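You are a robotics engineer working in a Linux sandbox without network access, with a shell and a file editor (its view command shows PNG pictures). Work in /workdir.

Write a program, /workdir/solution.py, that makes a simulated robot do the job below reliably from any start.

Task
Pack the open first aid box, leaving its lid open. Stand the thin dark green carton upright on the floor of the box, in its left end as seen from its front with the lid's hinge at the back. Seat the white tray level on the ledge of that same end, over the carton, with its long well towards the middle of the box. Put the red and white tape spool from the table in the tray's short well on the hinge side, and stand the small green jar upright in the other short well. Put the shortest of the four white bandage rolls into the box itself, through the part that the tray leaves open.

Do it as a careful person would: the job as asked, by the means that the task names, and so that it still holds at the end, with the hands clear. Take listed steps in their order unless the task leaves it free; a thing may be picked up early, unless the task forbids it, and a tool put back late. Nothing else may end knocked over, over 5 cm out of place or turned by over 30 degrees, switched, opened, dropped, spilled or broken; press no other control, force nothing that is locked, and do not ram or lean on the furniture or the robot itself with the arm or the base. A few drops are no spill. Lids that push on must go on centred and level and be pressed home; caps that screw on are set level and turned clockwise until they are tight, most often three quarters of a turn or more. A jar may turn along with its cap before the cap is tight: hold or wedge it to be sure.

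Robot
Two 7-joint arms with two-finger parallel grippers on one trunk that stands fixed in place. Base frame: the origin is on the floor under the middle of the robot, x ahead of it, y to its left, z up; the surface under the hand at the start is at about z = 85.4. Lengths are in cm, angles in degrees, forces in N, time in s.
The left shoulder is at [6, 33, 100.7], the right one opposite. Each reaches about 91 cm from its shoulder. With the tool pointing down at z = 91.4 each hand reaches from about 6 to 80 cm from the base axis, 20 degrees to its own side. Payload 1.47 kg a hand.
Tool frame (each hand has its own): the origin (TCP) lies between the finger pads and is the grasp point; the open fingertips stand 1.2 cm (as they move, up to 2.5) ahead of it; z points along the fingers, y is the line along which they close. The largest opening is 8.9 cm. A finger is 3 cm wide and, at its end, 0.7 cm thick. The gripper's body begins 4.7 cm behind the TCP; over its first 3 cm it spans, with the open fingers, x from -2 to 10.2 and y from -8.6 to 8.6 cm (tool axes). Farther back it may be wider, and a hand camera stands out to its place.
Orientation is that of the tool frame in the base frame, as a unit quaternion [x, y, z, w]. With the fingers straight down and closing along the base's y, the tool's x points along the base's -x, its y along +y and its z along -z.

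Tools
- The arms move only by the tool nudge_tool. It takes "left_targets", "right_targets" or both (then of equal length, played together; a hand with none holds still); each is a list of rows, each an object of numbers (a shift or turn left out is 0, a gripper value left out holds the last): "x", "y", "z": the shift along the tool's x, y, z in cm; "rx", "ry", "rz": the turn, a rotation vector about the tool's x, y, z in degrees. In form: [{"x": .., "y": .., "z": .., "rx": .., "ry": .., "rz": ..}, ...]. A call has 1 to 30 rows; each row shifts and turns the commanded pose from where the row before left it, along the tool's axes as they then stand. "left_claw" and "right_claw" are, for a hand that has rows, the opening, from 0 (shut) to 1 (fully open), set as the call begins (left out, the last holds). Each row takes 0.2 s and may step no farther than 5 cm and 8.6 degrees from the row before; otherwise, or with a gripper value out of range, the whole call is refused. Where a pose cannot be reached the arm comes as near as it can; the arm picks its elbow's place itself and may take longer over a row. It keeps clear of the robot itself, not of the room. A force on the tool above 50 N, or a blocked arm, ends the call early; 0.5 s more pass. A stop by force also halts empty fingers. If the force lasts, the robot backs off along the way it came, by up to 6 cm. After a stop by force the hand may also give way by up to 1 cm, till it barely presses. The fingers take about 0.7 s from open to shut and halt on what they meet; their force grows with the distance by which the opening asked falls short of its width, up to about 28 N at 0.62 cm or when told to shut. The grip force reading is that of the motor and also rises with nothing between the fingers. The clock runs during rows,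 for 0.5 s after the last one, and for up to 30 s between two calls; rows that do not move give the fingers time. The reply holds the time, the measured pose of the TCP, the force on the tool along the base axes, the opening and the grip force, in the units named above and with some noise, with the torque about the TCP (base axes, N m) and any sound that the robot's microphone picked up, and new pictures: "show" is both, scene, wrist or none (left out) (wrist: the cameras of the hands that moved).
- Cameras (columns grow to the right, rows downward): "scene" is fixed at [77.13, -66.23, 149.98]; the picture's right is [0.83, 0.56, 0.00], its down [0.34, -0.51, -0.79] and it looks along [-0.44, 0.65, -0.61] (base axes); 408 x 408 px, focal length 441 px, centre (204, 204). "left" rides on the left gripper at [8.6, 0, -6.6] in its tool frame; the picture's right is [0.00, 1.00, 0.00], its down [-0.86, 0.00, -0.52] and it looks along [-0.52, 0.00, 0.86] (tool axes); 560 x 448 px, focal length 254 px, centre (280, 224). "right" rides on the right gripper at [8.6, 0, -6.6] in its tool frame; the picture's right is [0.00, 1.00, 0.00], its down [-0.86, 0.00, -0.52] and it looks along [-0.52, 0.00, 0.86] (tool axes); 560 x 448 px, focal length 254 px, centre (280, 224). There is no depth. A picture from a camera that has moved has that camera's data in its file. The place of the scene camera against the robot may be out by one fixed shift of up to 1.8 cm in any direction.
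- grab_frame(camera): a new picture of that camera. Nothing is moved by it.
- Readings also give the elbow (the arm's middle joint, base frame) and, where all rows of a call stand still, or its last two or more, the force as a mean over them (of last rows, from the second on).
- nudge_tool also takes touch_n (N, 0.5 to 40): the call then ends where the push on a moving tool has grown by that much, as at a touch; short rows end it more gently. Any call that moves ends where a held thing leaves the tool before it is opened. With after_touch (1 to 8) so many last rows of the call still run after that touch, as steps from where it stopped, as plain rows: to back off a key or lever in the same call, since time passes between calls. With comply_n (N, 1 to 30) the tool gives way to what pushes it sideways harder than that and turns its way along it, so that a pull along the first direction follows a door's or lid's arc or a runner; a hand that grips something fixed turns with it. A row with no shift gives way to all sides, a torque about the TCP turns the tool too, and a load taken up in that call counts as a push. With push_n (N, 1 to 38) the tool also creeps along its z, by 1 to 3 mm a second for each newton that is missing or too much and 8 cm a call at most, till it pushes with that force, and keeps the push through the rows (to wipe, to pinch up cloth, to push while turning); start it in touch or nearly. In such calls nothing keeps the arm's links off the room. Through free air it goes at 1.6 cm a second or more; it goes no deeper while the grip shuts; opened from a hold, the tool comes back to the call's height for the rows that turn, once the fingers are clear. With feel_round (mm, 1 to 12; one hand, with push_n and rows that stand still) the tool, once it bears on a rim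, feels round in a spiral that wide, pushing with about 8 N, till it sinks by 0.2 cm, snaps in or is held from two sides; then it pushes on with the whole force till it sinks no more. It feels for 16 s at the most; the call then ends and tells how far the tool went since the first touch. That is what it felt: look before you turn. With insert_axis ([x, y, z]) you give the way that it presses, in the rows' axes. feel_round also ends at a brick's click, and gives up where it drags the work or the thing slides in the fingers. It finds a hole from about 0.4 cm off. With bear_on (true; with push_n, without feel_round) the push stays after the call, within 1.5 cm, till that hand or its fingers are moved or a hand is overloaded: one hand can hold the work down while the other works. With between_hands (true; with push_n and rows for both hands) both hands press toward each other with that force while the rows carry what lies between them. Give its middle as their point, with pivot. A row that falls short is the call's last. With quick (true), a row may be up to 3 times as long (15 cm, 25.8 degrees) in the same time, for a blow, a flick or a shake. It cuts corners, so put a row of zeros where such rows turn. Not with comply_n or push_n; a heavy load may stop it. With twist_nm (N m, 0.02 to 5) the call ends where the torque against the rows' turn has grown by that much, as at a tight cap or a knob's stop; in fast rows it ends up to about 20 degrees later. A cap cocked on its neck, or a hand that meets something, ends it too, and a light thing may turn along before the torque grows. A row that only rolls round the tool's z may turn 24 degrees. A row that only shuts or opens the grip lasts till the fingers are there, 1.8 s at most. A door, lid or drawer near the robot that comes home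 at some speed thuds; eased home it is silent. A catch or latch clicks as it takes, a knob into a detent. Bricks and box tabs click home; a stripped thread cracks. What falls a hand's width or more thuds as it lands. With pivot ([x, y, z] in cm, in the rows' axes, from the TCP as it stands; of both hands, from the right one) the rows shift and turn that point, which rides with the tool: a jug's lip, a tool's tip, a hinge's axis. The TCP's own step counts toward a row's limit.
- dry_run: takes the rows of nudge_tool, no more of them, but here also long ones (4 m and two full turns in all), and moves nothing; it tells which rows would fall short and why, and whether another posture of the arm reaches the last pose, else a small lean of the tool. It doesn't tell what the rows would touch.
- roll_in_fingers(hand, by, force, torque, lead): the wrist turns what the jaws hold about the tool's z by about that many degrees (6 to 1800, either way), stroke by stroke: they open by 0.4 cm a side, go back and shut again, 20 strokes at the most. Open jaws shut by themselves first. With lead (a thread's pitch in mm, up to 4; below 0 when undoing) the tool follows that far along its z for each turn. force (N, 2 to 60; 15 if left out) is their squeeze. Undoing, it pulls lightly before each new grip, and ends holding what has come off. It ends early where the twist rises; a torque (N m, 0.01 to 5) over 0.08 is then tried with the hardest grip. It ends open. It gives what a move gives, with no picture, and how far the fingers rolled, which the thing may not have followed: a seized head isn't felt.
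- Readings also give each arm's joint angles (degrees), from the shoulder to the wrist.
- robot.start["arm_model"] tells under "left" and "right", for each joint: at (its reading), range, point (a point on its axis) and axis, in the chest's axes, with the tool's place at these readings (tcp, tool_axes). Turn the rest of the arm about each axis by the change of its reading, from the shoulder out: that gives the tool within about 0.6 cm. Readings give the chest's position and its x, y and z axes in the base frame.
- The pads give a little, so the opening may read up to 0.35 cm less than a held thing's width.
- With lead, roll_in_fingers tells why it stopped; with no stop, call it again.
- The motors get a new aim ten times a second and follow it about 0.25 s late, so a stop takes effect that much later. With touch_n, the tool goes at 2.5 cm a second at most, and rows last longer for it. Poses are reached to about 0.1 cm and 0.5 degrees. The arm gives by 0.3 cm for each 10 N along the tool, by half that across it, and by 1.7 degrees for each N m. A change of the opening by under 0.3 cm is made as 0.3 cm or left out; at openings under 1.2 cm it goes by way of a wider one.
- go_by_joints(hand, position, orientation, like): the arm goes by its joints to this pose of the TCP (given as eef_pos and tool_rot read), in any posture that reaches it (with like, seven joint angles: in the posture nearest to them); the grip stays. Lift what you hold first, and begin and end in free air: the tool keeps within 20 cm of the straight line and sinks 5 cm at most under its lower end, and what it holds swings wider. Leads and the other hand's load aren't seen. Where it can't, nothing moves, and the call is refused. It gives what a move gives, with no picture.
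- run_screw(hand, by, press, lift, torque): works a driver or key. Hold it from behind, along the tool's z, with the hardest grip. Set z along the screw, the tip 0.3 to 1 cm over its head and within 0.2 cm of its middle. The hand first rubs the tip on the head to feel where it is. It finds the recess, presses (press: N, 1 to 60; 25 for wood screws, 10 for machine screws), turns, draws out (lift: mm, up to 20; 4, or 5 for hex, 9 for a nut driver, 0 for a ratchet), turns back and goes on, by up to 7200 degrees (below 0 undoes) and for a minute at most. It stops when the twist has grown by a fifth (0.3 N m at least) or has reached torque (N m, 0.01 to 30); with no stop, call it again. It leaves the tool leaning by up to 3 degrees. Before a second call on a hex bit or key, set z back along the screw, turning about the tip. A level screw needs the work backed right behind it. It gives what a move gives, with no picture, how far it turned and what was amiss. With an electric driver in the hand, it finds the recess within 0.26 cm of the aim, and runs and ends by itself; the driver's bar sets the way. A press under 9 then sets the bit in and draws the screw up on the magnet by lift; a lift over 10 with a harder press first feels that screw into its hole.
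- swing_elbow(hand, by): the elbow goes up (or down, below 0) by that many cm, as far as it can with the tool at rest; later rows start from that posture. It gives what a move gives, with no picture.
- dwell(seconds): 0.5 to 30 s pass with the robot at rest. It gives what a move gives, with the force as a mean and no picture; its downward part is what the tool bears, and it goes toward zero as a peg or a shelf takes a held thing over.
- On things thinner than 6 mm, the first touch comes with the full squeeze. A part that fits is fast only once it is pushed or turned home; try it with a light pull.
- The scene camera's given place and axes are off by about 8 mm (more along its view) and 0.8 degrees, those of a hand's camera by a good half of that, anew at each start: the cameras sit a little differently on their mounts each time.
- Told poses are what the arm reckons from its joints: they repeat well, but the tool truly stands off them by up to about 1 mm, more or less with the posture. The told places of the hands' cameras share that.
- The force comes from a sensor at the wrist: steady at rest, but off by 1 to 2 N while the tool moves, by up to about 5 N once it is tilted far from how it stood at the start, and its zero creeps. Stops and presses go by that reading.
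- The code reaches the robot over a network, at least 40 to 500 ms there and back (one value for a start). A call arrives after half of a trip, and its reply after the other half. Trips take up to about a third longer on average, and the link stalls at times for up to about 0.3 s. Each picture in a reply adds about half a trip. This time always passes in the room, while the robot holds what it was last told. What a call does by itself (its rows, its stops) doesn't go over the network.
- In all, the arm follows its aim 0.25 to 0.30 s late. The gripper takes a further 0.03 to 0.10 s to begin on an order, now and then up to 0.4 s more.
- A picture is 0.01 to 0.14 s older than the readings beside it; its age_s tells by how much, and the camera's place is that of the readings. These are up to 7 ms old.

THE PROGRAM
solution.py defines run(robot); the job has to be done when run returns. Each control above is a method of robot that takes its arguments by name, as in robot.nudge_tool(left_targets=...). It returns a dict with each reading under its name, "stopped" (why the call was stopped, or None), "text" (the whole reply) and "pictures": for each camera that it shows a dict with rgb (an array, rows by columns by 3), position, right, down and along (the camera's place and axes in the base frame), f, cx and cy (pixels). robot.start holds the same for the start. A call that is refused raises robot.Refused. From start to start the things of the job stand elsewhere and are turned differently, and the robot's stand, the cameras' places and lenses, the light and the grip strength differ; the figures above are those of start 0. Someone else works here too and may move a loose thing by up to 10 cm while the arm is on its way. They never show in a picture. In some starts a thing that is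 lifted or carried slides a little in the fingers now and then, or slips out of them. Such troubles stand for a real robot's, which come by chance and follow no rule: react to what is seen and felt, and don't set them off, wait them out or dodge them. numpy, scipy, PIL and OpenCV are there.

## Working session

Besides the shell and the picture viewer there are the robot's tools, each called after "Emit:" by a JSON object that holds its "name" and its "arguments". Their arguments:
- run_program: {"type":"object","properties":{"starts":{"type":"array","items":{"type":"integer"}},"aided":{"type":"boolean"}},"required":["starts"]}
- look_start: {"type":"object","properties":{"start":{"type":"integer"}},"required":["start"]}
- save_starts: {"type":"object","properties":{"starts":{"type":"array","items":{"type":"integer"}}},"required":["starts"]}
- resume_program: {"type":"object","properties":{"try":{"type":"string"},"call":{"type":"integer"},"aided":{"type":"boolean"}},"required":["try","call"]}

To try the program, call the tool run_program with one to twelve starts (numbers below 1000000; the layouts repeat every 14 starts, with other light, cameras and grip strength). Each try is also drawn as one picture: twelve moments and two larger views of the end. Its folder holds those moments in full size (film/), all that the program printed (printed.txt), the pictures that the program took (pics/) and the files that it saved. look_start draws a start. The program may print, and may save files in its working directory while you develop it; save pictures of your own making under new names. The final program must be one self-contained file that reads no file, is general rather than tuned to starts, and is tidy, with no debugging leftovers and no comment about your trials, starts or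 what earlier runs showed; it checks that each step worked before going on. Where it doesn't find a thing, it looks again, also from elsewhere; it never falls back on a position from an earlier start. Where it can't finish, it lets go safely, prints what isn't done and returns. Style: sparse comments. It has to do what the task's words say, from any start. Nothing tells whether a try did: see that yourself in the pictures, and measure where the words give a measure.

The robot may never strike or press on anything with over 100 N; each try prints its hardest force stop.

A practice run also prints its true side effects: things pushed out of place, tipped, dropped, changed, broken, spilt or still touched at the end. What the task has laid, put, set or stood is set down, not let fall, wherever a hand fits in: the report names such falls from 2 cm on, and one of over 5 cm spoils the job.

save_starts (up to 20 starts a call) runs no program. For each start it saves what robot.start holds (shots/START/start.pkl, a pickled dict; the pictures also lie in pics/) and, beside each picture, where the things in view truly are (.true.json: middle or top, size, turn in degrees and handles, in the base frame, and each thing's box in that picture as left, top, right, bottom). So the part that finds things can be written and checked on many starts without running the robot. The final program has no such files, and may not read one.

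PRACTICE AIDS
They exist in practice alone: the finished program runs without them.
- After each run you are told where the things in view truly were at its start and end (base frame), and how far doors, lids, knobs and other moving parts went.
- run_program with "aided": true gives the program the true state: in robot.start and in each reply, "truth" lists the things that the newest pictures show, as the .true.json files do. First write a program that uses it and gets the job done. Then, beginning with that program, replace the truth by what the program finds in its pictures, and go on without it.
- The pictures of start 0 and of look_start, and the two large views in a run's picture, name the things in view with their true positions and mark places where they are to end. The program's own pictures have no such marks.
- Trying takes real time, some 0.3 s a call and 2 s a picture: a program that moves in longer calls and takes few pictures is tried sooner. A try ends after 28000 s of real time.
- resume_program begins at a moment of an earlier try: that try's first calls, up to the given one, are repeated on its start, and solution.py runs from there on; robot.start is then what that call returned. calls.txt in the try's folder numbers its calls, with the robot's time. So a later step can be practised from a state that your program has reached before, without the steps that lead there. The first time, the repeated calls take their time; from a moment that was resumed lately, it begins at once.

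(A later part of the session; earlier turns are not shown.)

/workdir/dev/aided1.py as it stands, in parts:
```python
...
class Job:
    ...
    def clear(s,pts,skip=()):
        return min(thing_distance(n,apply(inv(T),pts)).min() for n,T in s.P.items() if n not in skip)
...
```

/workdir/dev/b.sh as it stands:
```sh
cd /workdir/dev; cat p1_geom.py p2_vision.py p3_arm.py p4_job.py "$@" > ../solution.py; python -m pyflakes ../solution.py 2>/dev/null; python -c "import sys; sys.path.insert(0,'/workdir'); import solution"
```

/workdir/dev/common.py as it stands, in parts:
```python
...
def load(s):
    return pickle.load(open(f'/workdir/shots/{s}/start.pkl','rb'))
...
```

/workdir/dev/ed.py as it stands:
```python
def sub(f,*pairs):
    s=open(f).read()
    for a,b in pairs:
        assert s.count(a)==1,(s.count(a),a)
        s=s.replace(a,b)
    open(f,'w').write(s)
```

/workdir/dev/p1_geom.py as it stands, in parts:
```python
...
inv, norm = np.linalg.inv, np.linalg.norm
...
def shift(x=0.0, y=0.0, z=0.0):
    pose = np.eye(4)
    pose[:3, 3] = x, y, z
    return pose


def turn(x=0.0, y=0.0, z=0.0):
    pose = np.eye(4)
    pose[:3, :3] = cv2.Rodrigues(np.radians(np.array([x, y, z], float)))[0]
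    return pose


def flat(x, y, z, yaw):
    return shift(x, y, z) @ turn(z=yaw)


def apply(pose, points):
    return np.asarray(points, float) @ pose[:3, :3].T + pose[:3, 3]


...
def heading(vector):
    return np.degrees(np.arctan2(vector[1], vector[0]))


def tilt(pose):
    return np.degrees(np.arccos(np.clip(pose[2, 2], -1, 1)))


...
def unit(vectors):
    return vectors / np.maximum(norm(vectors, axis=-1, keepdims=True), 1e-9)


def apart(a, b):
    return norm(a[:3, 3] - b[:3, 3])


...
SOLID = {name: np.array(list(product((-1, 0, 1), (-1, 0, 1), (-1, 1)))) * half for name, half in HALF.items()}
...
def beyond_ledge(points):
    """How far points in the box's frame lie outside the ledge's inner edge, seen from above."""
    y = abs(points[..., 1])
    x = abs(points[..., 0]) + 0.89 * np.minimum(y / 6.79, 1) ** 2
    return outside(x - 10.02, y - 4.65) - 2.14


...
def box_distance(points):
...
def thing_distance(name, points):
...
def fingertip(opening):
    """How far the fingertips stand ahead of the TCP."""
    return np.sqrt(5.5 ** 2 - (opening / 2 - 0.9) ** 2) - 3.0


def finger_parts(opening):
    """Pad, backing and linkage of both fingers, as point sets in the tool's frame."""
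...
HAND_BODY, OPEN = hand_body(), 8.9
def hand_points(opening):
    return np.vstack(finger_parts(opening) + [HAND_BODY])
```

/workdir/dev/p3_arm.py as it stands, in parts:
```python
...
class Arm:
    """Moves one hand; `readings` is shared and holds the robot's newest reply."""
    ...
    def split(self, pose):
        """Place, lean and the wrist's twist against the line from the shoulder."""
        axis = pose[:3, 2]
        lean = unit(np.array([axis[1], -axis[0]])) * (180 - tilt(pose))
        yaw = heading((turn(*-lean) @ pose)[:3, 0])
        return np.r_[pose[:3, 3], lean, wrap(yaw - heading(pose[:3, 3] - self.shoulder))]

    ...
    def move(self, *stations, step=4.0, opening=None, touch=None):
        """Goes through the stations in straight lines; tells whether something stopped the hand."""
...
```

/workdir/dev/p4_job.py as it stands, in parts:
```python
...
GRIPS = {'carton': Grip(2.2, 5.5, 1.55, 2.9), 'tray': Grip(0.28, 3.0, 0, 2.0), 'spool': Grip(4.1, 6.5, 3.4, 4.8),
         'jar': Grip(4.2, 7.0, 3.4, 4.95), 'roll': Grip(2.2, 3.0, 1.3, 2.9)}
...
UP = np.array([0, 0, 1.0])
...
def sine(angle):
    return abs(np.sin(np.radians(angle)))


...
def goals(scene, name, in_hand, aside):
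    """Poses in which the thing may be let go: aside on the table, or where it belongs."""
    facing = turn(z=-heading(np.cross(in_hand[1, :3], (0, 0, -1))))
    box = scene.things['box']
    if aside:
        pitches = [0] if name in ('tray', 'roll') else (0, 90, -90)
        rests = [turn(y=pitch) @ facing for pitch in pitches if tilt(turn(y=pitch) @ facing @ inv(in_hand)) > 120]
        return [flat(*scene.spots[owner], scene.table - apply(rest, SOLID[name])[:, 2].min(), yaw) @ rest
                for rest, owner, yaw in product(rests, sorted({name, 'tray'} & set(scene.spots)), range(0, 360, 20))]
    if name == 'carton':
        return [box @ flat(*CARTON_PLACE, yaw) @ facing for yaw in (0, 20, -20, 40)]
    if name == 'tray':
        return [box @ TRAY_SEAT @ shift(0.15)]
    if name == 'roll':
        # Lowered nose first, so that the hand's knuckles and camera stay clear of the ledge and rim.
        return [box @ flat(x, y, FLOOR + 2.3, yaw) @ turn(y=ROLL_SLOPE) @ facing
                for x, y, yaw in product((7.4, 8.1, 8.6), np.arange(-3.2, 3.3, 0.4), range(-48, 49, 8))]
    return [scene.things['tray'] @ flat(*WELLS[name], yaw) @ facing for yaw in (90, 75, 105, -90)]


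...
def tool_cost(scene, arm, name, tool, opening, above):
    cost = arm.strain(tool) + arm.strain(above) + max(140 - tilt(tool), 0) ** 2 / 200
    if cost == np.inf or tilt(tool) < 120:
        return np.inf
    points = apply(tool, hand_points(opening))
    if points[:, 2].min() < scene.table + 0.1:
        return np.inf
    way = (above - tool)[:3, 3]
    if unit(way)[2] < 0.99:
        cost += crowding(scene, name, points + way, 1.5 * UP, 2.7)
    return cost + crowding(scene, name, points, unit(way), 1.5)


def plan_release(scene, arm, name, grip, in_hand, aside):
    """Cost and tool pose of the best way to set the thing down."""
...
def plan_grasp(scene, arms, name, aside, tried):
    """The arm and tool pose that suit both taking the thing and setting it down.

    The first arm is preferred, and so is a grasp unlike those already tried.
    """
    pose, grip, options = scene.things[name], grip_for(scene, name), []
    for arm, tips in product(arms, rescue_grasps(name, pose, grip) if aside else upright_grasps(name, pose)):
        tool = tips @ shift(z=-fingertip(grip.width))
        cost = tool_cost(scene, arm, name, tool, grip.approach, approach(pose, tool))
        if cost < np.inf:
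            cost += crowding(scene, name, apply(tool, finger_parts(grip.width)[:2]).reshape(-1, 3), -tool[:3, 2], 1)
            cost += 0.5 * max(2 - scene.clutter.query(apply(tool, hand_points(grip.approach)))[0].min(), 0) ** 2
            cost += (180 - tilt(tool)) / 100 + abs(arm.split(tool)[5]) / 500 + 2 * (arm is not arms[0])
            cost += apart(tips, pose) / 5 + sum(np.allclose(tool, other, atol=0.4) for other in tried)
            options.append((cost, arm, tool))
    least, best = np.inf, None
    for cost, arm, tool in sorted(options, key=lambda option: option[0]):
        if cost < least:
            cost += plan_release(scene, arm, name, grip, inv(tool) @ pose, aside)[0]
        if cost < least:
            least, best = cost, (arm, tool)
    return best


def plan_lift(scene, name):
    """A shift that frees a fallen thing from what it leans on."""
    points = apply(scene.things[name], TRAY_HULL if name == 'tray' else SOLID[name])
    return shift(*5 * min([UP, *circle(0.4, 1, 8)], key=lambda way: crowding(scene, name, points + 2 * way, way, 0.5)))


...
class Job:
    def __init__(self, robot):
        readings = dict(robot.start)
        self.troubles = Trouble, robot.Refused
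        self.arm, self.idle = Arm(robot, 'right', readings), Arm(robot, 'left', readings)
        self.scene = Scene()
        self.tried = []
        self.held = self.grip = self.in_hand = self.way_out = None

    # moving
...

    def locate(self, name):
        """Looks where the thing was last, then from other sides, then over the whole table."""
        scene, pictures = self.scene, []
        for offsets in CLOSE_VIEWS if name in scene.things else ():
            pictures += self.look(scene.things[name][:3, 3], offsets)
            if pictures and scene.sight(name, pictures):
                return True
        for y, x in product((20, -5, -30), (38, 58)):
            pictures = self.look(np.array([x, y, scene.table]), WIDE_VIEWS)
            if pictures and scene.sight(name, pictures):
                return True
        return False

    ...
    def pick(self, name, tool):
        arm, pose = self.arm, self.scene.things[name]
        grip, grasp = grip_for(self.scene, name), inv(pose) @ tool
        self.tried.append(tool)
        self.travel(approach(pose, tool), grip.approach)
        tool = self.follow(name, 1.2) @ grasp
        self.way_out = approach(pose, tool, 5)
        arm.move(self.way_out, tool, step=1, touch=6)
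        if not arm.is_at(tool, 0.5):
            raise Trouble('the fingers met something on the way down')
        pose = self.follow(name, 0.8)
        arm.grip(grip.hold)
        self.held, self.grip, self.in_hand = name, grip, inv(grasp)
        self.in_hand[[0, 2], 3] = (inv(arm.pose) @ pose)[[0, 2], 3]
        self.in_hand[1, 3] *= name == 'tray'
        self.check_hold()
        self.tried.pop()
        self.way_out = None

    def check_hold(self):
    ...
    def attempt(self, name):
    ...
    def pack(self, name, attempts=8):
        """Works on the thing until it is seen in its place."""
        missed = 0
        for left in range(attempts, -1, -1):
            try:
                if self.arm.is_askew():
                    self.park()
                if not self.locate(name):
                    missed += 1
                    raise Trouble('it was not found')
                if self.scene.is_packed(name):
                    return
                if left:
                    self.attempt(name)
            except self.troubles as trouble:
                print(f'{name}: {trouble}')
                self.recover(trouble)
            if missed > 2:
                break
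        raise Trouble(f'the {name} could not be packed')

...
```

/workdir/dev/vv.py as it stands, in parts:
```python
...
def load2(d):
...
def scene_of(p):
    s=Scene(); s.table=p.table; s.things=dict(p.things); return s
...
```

Emit:
{"name": "run_program", "arguments": {"starts": [53,54,55,56], "aided": true}}

```text
start 53: the program ran to its end; ended at 455 s after 207 calls; force stops 0; side effects: none; picture: runs/017_start53/film.png
truly, at the start (base frame, cm): dark green carton middle [34.1, 19.6, 88.3], turned -127.0 degrees; left end of the first aid box top [57.0, 9.1, 85.5], turned -87.0 degrees; white tray middle [36.9, 6.2, 86.8], turned -157.0 degrees; first aid box ledge top [57.0, 9.2, 94.5], turned -87.0 degrees; tape spool middle [50.3, -23.5, 86.6], turned -67.0 degrees; tray's back well top [39.8, 3.6, 85.5], turned -157.0 degrees; green balm jar middle [38.3, -16.1, 87.7], turned -87.0 degrees; tray's front well top [37.1, 10.0, 85.5], turned -157.0 degrees; short bandage roll middle [64.2, -22.0, 86.5]; first aid box middle [57.7, 2.9, 91.5], turned -87.0 degrees; balm jar lid middle [38.3, -16.1, 89.9], turned -87.0 degrees; red latch middle [73.5, 3.7, 113.4], turned to -20.0 degrees (shut 0.0, open 80.0); white tape cover middle [50.3, -23.5, 86.6], turned -67.0 degrees; first aid box lid middle [72.9, 3.7, 104.5], turned to 115.0 degrees (shut 0.0, open 115.0); light blue carton middle [59.9, 0.8, 88.8], turned -86.0 degrees; red carrying handle middle [73.0, 3.7, 101.7], turned to 0.0 degrees (shut 0.0, open 90.0)
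truly, at the end (base frame, cm): dark green carton middle [57.0, 9.0, 88.6], turned 163.0 degrees; left end of the first aid box top [57.0, 9.1, 85.5], turned -87.0 degrees; white tray middle [57.0, 9.0, 96.0], turned -87.0 degrees; first aid box ledge top [57.0, 9.2, 94.5], turned -87.0 degrees; tape spool middle [60.7, 10.9, 96.1], turned -103.0 degrees; tray's back well top [60.4, 10.9, 94.7], turned -87.0 degrees; green balm jar middle [53.5, 10.6, 97.2], turned -87.0 degrees; tray's front well top [53.5, 10.5, 94.7], turned -87.0 degrees; short bandage roll middle [64.2, -22.0, 86.5]; first aid box middle [57.7, 2.9, 91.5], turned -87.0 degrees; gauze packet middle [58.6, -34.8, 85.7]; balm jar lid middle [53.5, 10.6, 99.4], turned -87.0 degrees; bandage roll middle [59.9, -25.5, 86.5]; white tape cover middle [60.7, 10.9, 96.1], turned -103.0 degrees
truly, parts that move: red latch turns from 0 (shut) to 80 (open) degrees: -20 at the start, -20 to -20 on the way, -20 at the end; first aid box lid turns from 0 (shut) to 115 (open) degrees: 115 at the start, 115 to 115 on the way, 115 at the end; red carrying handle turns from 0 (shut) to 90 (open) degrees: 0 at the start, 0 to 0.1 on the way, 0.1 at the end
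DROP carton topple [-17.3 -23.9   6.5]
carton: dropped for the test
DROP spool topple [27.  -9.9  4.8]
spool: dropped for the test
DROP jar topple [ 19.3 -22.    6.2]
jar: dropped for the test
The box is packed.
time 455.3

start 54: the program ran to its end; ended at 730 s after 370 calls; force stops 0; side effects: none; picture: runs/017_start54/film.png
truly, at the start (base frame, cm): dark green carton middle [45.9, 11.4, 89.0], turned -96.0 degrees; left end of the first aid box top [63.8, -0.2, 86.2], turned -96.0 degrees; white tray middle [40.1, -9.0, 87.4], turned -171.0 degrees; first aid box ledge top [63.8, -0.1, 95.1], turned -96.0 degrees; tape spool middle [52.2, -31.4, 87.2], turned -76.0 degrees; tray's back well top [42.2, -12.2, 86.2], turned -171.0 degrees; green balm jar middle [41.5, -22.3, 88.4], turned -96.0 degrees; tray's front well top [41.2, -5.2, 86.2], turned -171.0 degrees; short bandage roll middle [66.2, -32.0, 87.2]; first aid box middle [63.5, -6.4, 92.2], turned -96.0 degrees; balm jar lid middle [41.5, -22.3, 90.6], turned -96.0 degrees; red latch middle [79.3, -8.0, 114.1], turned to -20.0 degrees (shut 0.0, open 80.0); first aid box lid middle [78.7, -8.0, 105.1], turned to 115.0 degrees (shut 0.0, open 115.0); light blue carton middle [65.4, -8.9, 89.5], turned -95.0 degrees; red carrying handle middle [78.8, -8.0, 102.4], turned to 0.0 degrees (shut 0.0, open 90.0); white tape cover middle [52.2, -31.4, 87.3], turned -76.0 degrees
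truly, at the end (base frame, cm): white tray middle [63.9, -0.3, 96.6], turned -96.0 degrees; first aid box ledge top [63.8, -0.1, 95.1], turned -96.0 degrees; tape spool middle [67.7, 1.1, 96.7], turned -72.0 degrees; tray's back well top [67.5, 1.0, 95.4], turned -96.0 degrees; green balm jar middle [60.5, 1.8, 97.9], turned 46.0 degrees; tray's front well top [60.5, 1.7, 95.4], turned -96.0 degrees; short bandage roll middle [66.2, -31.5, 87.2]; first aid box middle [63.5, -6.4, 92.2], turned -96.0 degrees; gauze packet middle [58.7, -43.8, 86.4]; bandage roll middle [61.6, -34.6, 87.1]
truly, parts that move: red latch turns from 0 (shut) to 80 (open) degrees: -20 at the start, -20 to -20 on the way, -20 at the end; first aid box lid turns from 0 (shut) to 115 (open) degrees: 115 at the start, 115 to 115 on the way, 115 at the end; red carrying handle turns from 0 (shut) to 90 (open) degrees: 0 at the start, 0 to 0.1 on the way, 0.1 at the end
DROP carton topple [-16.8 -20.7   6.5]
carton: dropped for the test
tray: it slipped out of the fingers
DROP spool topple [26.8 -9.5  4.9]
spool: dropped for the test
DROP jar topple [ 17.1 -19.    6.1]
jar: dropped for the test
FAILED the jar could not be packed
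jar: it slipped out of the fingers
The box is packed.
time 729.9

start 55: the program ran to its end; ended at 531 s after 253 calls; force stops 0; side effects: none; picture: runs/017_start55/film.png
truly, at the start (base frame, cm): dark green carton middle [38.4, 9.9, 87.4], turned 35.0 degrees; left end of the first aid box top [59.4, -0.9, 84.6], turned -95.0 degrees; white tray middle [39.5, -10.6, 85.9], turned 71.0 degrees; first aid box ledge top [59.4, -0.8, 93.5], turned -95.0 degrees; tape spool middle [48.0, -32.1, 85.7], turned -75.0 degrees; tray's back well top [35.7, -11.0, 84.6], turned 71.0 degrees; green balm jar middle [37.2, -23.1, 86.8], turned -95.0 degrees; tray's front well top [42.3, -13.2, 84.6], turned 71.0 degrees; short bandage roll middle [61.9, -32.7, 85.6]; first aid box middle [59.1, -7.1, 90.6], turned -95.0 degrees; balm jar lid middle [37.2, -23.1, 89.0], turned -95.0 degrees
truly, at the end (base frame, cm): dark green carton middle [59.4, -0.9, 87.7], turned 175.0 degrees; white tray middle [59.3, -1.1, 95.1], turned -96.0 degrees; first aid box ledge top [59.4, -0.8, 93.5], turned -95.0 degrees; tape spool middle [63.2, 0.1, 95.2], turned -130.0 degrees; tray's back well top [63.0, 0.1, 93.8], turned -96.0 degrees; green balm jar middle [56.1, 0.9, 96.3], turned 86.0 degrees; tray's front well top [56.0, 0.9, 93.8], turned -96.0 degrees; short bandage roll middle [61.9, -32.7, 85.6]; first aid box middle [59.1, -7.1, 90.6], turned -95.0 degrees; gauze packet middle [54.5, -44.6, 84.8]; bandage roll middle [57.1, -35.5, 85.5]
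truly, parts that move: red latch turns from 0 (shut) to 80 (open) degrees: -20 at the start, -20 to -20 on the way, -20 at the end; first aid box lid turns from 0 (shut) to 115 (open) degrees: 115 at the start, 115 to 115 on the way, 115 at the end; red carrying handle turns from 0 (shut) to 90 (open) degrees: 0 at the start, 0 to 0.1 on the way, 0.1 at the end
DROP carton topple [-16.6 -22.5   6.6]
carton: dropped for the test
DROP spool topple [23.9 -7.3  4.8]
spool: dropped for the test
DROP jar topple [ 18.6 -21.2   6.1]
jar: dropped for the test
The box is packed.
time 531.4

start 56: the program ran to its end; ended at 545 s after 291 calls; force stops 0; side effects: none; picture: runs/017_start56/film.png
truly, at the start (base frame, cm): dark green carton middle [35.9, 11.9, 87.7], turned -97.0 degrees; left end of the first aid box top [58.4, 1.8, 84.9], turned -93.0 degrees; white tray middle [33.2, -4.7, 86.1], turned 34.0 degrees; first aid box ledge top [58.4, 1.9, 93.8], turned -93.0 degrees; tape spool middle [48.6, -29.9, 85.9], turned -73.0 degrees; tray's back well top [29.9, -2.7, 84.9], turned 34.0 degrees; green balm jar middle [37.3, -21.5, 87.1], turned -93.0 degrees; tray's front well top [33.8, -8.6, 84.9], turned 34.0 degrees; short bandage roll middle [62.5, -29.8, 85.9]; first aid box middle [58.4, -4.4, 90.9], turned -93.0 degrees; balm jar lid middle [37.3, -21.5, 89.3], turned -93.0 degrees; light blue carton middle [60.5, -6.7, 88.2], turned -92.0 degrees; red latch middle [74.3, -5.1, 112.8], turned to -20.0 degrees (shut 0.0, open 80.0); first aid box lid middle [73.7, -5.1, 103.8], turned to 115.0 degrees (shut 0.0, open 115.0)
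truly, at the end (base frame, cm): white tray middle [58.4, 1.8, 95.3], turned -92.0 degrees; first aid box ledge top [58.4, 1.9, 93.8], turned -93.0 degrees; tape spool middle [62.2, 3.4, 95.4], turned 11.0 degrees; tray's back well top [62.0, 3.3, 94.1], turned -92.0 degrees; green balm jar middle [55.0, 3.5, 96.6], turned -98.0 degrees; tray's front well top [55.0, 3.6, 94.1], turned -92.0 degrees; short bandage roll middle [62.5, -29.8, 85.9]; first aid box middle [58.4, -4.4, 90.9], turned -93.0 degrees; gauze packet middle [55.8, -42.0, 85.1]; bandage roll middle [58.4, -32.8, 85.8]
truly, parts that move: red latch turns from 0 (shut) to 80 (open) degrees: -20 at the start, -20 to -20 on the way, -20 at the end; first aid box lid turns from 0 (shut) to 115 (open) degrees: 115 at the start, 115 to 115 on the way, 115 at the end; red carrying handle turns from 0 (shut) to 90 (open) degrees: 0 at the start, 0 to 0.1 on the way, 0.1 at the end
DROP carton topple [-13.6 -22.2   6.5]
carton: dropped for the test
DROP spool topple [26.2 -7.9  4.8]
spool: dropped for the test
spool: it is no longer where it was seen
spool: it is no longer where it was seen
DROP jar topple [ 17.6 -21.4   6.2]
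jar: dropped for the test
The box is packed.
time 545.4
```

```bash
cd /workdir/runs; f(){ sed -E 's/ cpu[0-9.]+//; s/stopped in row [0-9]+ \(//' | cut -c1-120; }; grep -E "jar" 017_start54/dbg.txt | grep -E "sight|pick|let go" | f | sed -n 4,22p; echo; grep -E "spool" 017_start56/dbg.txt | grep -E "sight|pick|print|let go" | f | sed -n 4,24p; grep -c joints 017*/dbg.txt; grep -h "print.*spool" 017*/dbg.txt | cut -c1-90
```

```text
[401s p68] sight ('jar', 2, '[48.04, -21.31, 87.9] yaw 79.5 tilt 96.0')
[413s p70] pick ('jar', 'right', '[48.33, -21.37, 89.77] yaw -10.5 tilt 180.0', 4.25, 21.6)
   let go jar [41.49, -22.35, 89.87] yaw -79.7 tilt 174.1
[434s p72] sight ('jar', 2, '[41.7, -22.57, 87.9] yaw 9.8 tilt 96.0')
[449s p74] pick ('jar', 'right', '[41.93, -23.93, 89.07] yaw 99.8 tilt 135.0', 4.28, 22.7)
   let go jar [39.96, -9.55, 89.3] yaw 79.7 tilt 141.1
[468s p76] sight ('jar', 2, '[40.07, -8.72, 87.9] yaw -10.8 tilt 96.0')
[480s p78] pick ('jar', 'right', '[40.26, -10.16, 89.07] yaw 79.2 tilt 135.0', 4.28, 22.0)
   let go jar [39.98, -9.52, 89.34] yaw 79.7 tilt 141.0
[497s p80] sight ('jar', 2, '[39.66, -8.6, 87.9] yaw -11.1 tilt 96.0')
[510s p82] pick ('jar', 'right', '[39.84, -10.03, 89.07] yaw 78.9 tilt 135.0', 4.15, 17.2)
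   let go jar [40.04, -9.63, 89.39] yaw 80.4 tilt 141.1
[527s p84] sight ('jar', 2, '[40.26, -8.56, 87.9] yaw -11.2 tilt 96.0')
[539s p86] pick ('jar', 'right', '[40.44, -10.0, 89.07] yaw 78.8 tilt 135.0', 4.15, 20.3)
   let go jar [40.0, -9.58, 89.3] yaw 79.8 tilt 140.8
[556s p88] sight ('jar', 2, '[41.77, -9.15, 87.9] yaw -18.0 tilt 96.0')
[568s p90] pick ('jar', 'right', '[41.77, -10.6, 89.07] yaw 72.0 tilt 135.0', 4.2, 19.9)
   let go jar [40.05, -9.56, 89.33] yaw 80.0 tilt 141.0
[592s p92] sight ('jar', 2, '[40.11, -8.83, 87.9] yaw -13.4 tilt 96.0')

[204s p36] sight ('spool', 2, '[51.05, -32.41, 85.99] yaw 4.3 tilt 0.0')
   print p39 spool 3 [51.05, -32.41, 85.99] yaw 4.3 tilt 0.0
[230s p44] sight ('spool', 2, '[50.99, -32.37, 85.99] yaw -3.3 tilt 0.0')
   print p47 spool 3 [50.99, -32.37, 85.99] yaw -3.3 tilt 0.0
[261s p53] sight ('spool', 2, False)
[267s p55] sight ('spool', 4, '[51.53, -32.38, 86.86] yaw -4.1 tilt 35.7')
[276s p57] pick ('spool', 'right', '[51.04, -32.39, 88.73] yaw 0.4 tilt 180.0', 4.08, 28.0)
   let go spool [33.69, -4.26, 87.82] yaw 39.9 tilt 144.4
[297s p59] sight ('spool', 2, '[33.14, -4.8, 85.99] yaw -0.5 tilt 0.0')
   print p62 spool 3 [33.14, -4.8, 85.99] yaw 179.5 tilt 180.0
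[322s p64] pick ('spool', 'right', '[33.96, -6.26, 87.84] yaw 119.5 tilt 135.0', 4.2, 27.9)
   let go spool [50.04, -31.16, 88.39] yaw -40.4 tilt 134.8
[345s p66] sight ('spool', 2, False)
   print p68 spool 4 [48.7, -29.7, 86.74] yaw -127.9 tilt 90.0
[350s p68] sight ('spool', 4, '[48.7, -29.7, 86.74] yaw -127.9 tilt 90.0')
[362s p70] pick ('spool', 'right', '[47.32, -28.06, 87.93] yaw -37.9 tilt 135.0', 4.12, 27.2)
   let go spool [34.15, -3.95, 88.23] yaw 39.6 tilt 135.2
[382s p72] sight ('spool', 2, '[33.05, -4.89, 85.99] yaw -2.1 tilt 0.0')
   print p75 spool 3 [33.05, -4.89, 85.99] yaw -2.1 tilt 0.0
[400s p77] pick ('spool', 'right', '[32.81, -5.67, 87.74] yaw 72.9 tilt 160.0', 4.08, 27.7)
   let go spool [61.23, 3.37, 97.23] yaw -2.2 tilt 159.6
017_start53/dbg.txt:17
017_start54/dbg.txt:49
017_start55/dbg.txt:38
017_start56/dbg.txt:23
   print p39 spool 3 [45.54, -23.57, 86.62] yaw 1.5 tilt 0.0
   print p48 spool 4 [53.39, -31.47, 87.95] yaw 14.5 tilt 90.0
   print p55 spool 3 [52.25, -31.3, 87.2] yaw 0.7 tilt 0.0
   print p43 spool 3 [44.7, -31.01, 85.68] yaw 2.1 tilt 0.0
   print p39 spool 3 [51.05, -32.41, 85.99] yaw 4.3 tilt 0.0
   print p47 spool 3 [50.99, -32.37, 85.99] yaw -3.3 tilt 0.0
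   print p62 spool 3 [33.14, -4.8, 85.99] yaw 179.5 tilt 180.0
   print p68 spool 4 [48.7, -29.7, 86.74] yaw -127.9 tilt 90.0
   print p75 spool 3 [33.05, -4.89, 85.99] yaw -2.1 tilt 0.0
```

```bash
cd /workdir/runs; grep -B1 joints 017_start55/dbg.txt | sed -E 's/ cpu[0-9.]+//' | cut -c1-100 | head -40
```

```text
   joints right [-77.5, 42.4, 132.5, 122.5, -56.1, 70.1, 41.7]
   joints right [-30.7, 51.3, 97.0, 62.5, -44.2, 102.9, -51.4]
[19s p4] study_box ('right', 4, '[58.77, -7.06, 84.3] yaw -95.4 tilt 0.0')
   joints right [-113.2, 60.6, 143.6, 117.8, -34.0, 113.0, 12.3]
   joints left [-78.6, -29.4, 107.3, 78.5, 15.1, 73.4, 68.0]
   joints left [-57.3, 19.7, 114.0, 108.6, -42.8, 58.9, 31.2]
   joints left [-29.4, 46.7, 93.2, 76.8, -38.7, 81.0, -55.4]
--
[41s p8] survey ['box', 'carton', 'tray', 'spool', 'jar', 'roll', 'blue carton']
   joints left [-118.4, 57.0, 144.1, 118.0, -31.7, 110.2, 8.0]
--
[72s p12] pick ('carton', 'left', '[38.2, 10.24, 90.45] yaw -54.7 tilt 170.0', 2.16, 14.0)
   joints left [-30.9, -25.5, 77.6, 131.1, -8.0, 63.9, 34.0]
   joints left [-30.9, -25.5, 77.6, 131.1, -8.0, 63.9, 34.0]
   let go carton [37.36, 10.05, 93.47] yaw -16.0 tilt 146.9
   joints left [-30.9, -25.5, 77.6, 131.1, -8.0, 63.9, 34.0]
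   joints left [-24.8, -27.7, 68.8, 125.2, -7.2, 72.4, 29.0]
--
[179s p29] pick ('tray', 'left', '[39.48, -11.05, 87.7] yaw -108.8 tilt 170.0', 0.29, 18.4)
   joints left [76.3, 41.8, -69.2, 72.5, 44.3, 88.8, 57.8]
   joints left [67.1, 46.8, -70.3, 66.6, 53.4, 92.4, 92.3]
--
[188s p30] go_above (False, '[59.46, -0.63, 96.97] yaw 84.5 tilt 170.4')
   joints left [70.0, 47.9, -69.7, 73.2, 53.5, 86.7, 90.0]
   joints left [70.1, 48.3, -68.7, 74.7, 53.9, 85.3, 89.0]
--
   let go tray [59.44, -0.63, 96.98] yaw 84.1 tilt 170.4
   joints left [70.1, 48.3, -68.7, 74.7, 53.9, 85.3, 89.0]
   joints left [67.6, 46.4, -68.5, 68.8, 51.9, 90.0, 91.5]
   joints left [132.9, 39.8, -160.7, 121.2, 12.4, 97.1, -50.2]
--
[272s p45] pick ('spool', 'right', '[44.01, -31.44, 87.43] yaw 32.1 tilt 160.0', 4.19, 20.1)
   joints right [-51.2, -44.8, 90.7, 123.6, 41.1, 47.1, 25.1]
   joints right [-96.9, -45.0, 106.3, 81.9, 36.7, 65.0, 18.4]
--
[282s p46] go_above (False, '[62.34, 0.28, 96.98] yaw -6.2 tilt 159.6')
   joints right [-96.2, -46.9, 107.7, 86.0, 38.8, 60.5, 17.5]
   joints right [-96.1, -47.6, 108.4, 87.4, 39.7, 58.8, 17.0]
--
   let go spool [62.37, 0.25, 96.99] yaw -6.3 tilt 159.7
```

```bash
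cd /workdir/dev; python - <<'E'
from ed import sub
sub('p4_job.py',
("""    way = (above - tool)[:3, 3]
""","""    cost += 4 * max(scene.table + 1 - apply(tool, HAND_BODY)[:, 2].min(), 0) ** 2
    way = (above - tool)[:3, 3]
"""),
("""            cost += apart(tips, pose) / 5 + sum(np.allclose(tool, other, atol=0.4) for other in tried)
""","""            cost += apart(tips, pose) / 5 + sum(np.allclose(inv(pose) @ tool, other, atol=0.4) for other in tried)
"""),
("        self.tried.append(tool)\n","        self.tried.append(grasp)\n"),
("""        self.tried.pop()
        self.way_out = None
""","""        self.way_out = None
"""),
("""                if aside:
                    self.arm.move(plan_lift(scene, name) @ self.arm.pose, step=0.8)
""","""                if aside:
                    self.arm.move(plan_lift(scene, name) @ self.arm.pose, step=0.8)
                else:
                    self.tried.clear()
"""),
("""    def locate(self, name):
        \"\"\"Looks where the thing was last, then from other sides, then over the whole table.\"\"\"
        scene, pictures = self.scene, []
        for offsets in CLOSE_VIEWS if name in scene.things else ():
""","""    def locate(self, name, first):
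        \"\"\"Looks where the thing was last, then from other sides, then over the whole table.\"\"\"
        scene, pictures = self.scene, []
        for offsets in np.roll(CLOSE_VIEWS, -first, axis=0) if name in scene.things else ():
"""),
("""        missed = 0
""","""        missed = mistaken = 0
"""),
("if not self.locate(name):","if not self.locate(name, mistaken):"),
("""                    self.attempt(name)
            except self.troubles as trouble:
""","""                    self.attempt(name)
                mistaken = 0
            except self.troubles as trouble:
                mistaken += self.held is None
"""),
)
E
sed -i "/print('   joints'/d" dbg.py
cat > t27.py <<'E'
from vv import *
class Rb: pass
st=pickle.load(open('/workdir/shots/0/start.pkl','rb')); rb=Rb(); rb.start=st
arms=[Arm(rb,n,dict(st)) for n in('right','left')]
ps=load2('017_start54')
for k,n in((72,'jar'),(76,'jar'),(80,'jar')):
    s=scene_of(ps[k]); s.spots={m:ps[9].things[m][:2,3] for m in(n,'tray')}; a,T=plan_grasp(s,arms,n,True,[]); H=inv(T)@s.things[n]
    c,R=plan_release(s,a,n,GRIPS[n],H,True); print(a.name,a.split(T),H[:3,3],c,tilt(R@H),tilt(R),apply(R,HAND_BODY)[:,2].min()-s.table)
E
python t27.py
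```

```text
right [ 41.97 -24.16  88.89  53.21   9.18  86.02] [0.15 0.   1.89] 0.029435747696067098 0.0 138.0 2.1046349880809743
right [ 40.21 -10.39  88.89  53.03 -10.16  45.73] [ 0.15 -0.45  1.89] 0.030631289005952852 0.0 138.0 2.1046349880809743
right [ 39.79 -10.27  88.89  52.98 -10.43  44.97] [ 0.15 -0.45  1.89] 0.030631289005952793 0.0 138.0 2.10463498808096
```

```bash
cd /workdir/dev; cat > t28.py <<'E'
from vv import *
R=np.random.default_rng(0)
blue=shift(2.3,2.3,3.6)
def room(C,side,p):
    dyaw,lean,roll,along,aside,extra=p
    w=(6.55,6.16)[side%2]; op=min(w+extra+abs(aside)*2+3*sine(dyaw),8.9)
    T=C@turn(z=90*side)@shift(along,aside)@turn(z=dyaw)@turn(x=180+roll)@turn(y=lean)@shift(z=-fingertip(w))
    T=shift(z=.5-apply(T,finger_parts(w)[:2])[...,2].min())@T
    grip=2.46-apply(T,finger_parts(w)[:2])[...,2].min(1).max()
    P=apply(T,hand_points(op)); best=-9
    for way in (UP,-T[:3,2],unit(UP-T[:3,2])):
        Q=np.vstack([P+d*way for d in range(0,10)])
        best=max(best,min(box_distance(Q).min(),thing_distance('blue carton',apply(inv(blue),Q)).min()))
    return min(best,grip-.7)
lo=np.array([-15,-40,-14,-2.2,-.6,.6]); hi=np.array([15,40,14,2.2,.6,.7])
n=0
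while n<16:
    C=flat(R.uniform(-8.5,-4),R.uniform(-3.2,3.2),1.38,R.uniform(-45,45)); S=apply(C@turn(x=90),SOLID['carton'])
    if box_distance(S).min()<0 or beyond_ledge(S).max()>0 or thing_distance('blue carton',apply(inv(blue),S)).min()<0: continue
    n+=1; res=[]
    for side in range(4):
        X=[R.uniform(lo,hi) for _ in range(25)]; x=max(X,key=lambda p:room(C,side,p)); r=room(C,side,x)
        for s in np.geomspace(.3,.03,110):
            y=np.clip(x+s*(hi-lo)*R.normal(size=6),lo,hi); q=room(C,side,y)
            if q>r: x,r=y,q
        res.append((r,side,x))
    r,side,x=max(res,key=lambda a:a[0]); print(C[:2,3],round(heading(C[:3,0])),'room %.2f'%r,side,x,flush=True)
E
python t28.py
```

```text
[-5.63 -1.47] -41 room 0.14 3 [-7.69  8.87  1.64 -1.49  0.59  0.66]
[-4.37 -1.55] 18 room 0.40 3 [-14.65   2.04  -6.12   2.2   -0.41   0.61]
[-6.48  1.31] 28 room -0.00 0 [11.47  6.48  8.95  0.11 -0.18  0.65]
[-4.98 -0.78] 4 room 0.29 3 [-4.05 -0.59 -7.75  2.2  -0.31  0.63]
[-6.94 -1.7 ] 21 room -0.07 2 [ 9.46 17.55  1.07 -1.46 -0.3   0.6 ]
[-5.39  1.98] 1 room -0.09 3 [-1.82 11.87 10.53  1.46 -0.08  0.64]
[-6.46 -0.28] -23 room 0.03 2 [-15.    13.79   5.72   1.17  -0.39   0.6 ]
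[-6.71  2.76] 9 room -0.27 1 [-5.52 33.05 -6.84  0.5  -0.15  0.61]
[-4.61 -0.01] 22 room -0.08 0 [10.78 -4.47  0.28 -0.66 -0.05  0.7 ]
[-6.3  -1.27] -10 room 0.04 3 [ -8.06   4.01 -10.22   0.67   0.04   0.61]
[-7.02  0.81] 42 room -0.03 3 [ 9.95 -8.64 -3.51  0.75 -0.22  0.64]
[-4.21 -1.49] 29 room -0.09 3 [13.04  9.76  5.03 -2.2   0.1   0.7 ]
[-7.72  0.37] 2 room -0.12 2 [ -5.39  40.   -10.32   1.06   0.28   0.66]
[-5.05 -1.78] -37 room 0.33 3 [-6.57  3.17  1.34 -0.65 -0.58  0.65]
[-7.33  2.37] 0 room -0.30 1 [10.41 17.42 -3.56 -0.68 -0.35  0.6 ]
[-6.61 -0.32] 25 room -0.00 2 [15.   -8.07 -3.95 -1.93 -0.6   0.68]
```

```bash
cd /workdir/dev; sh b.sh dbg.py
```

```text
(no output)
```

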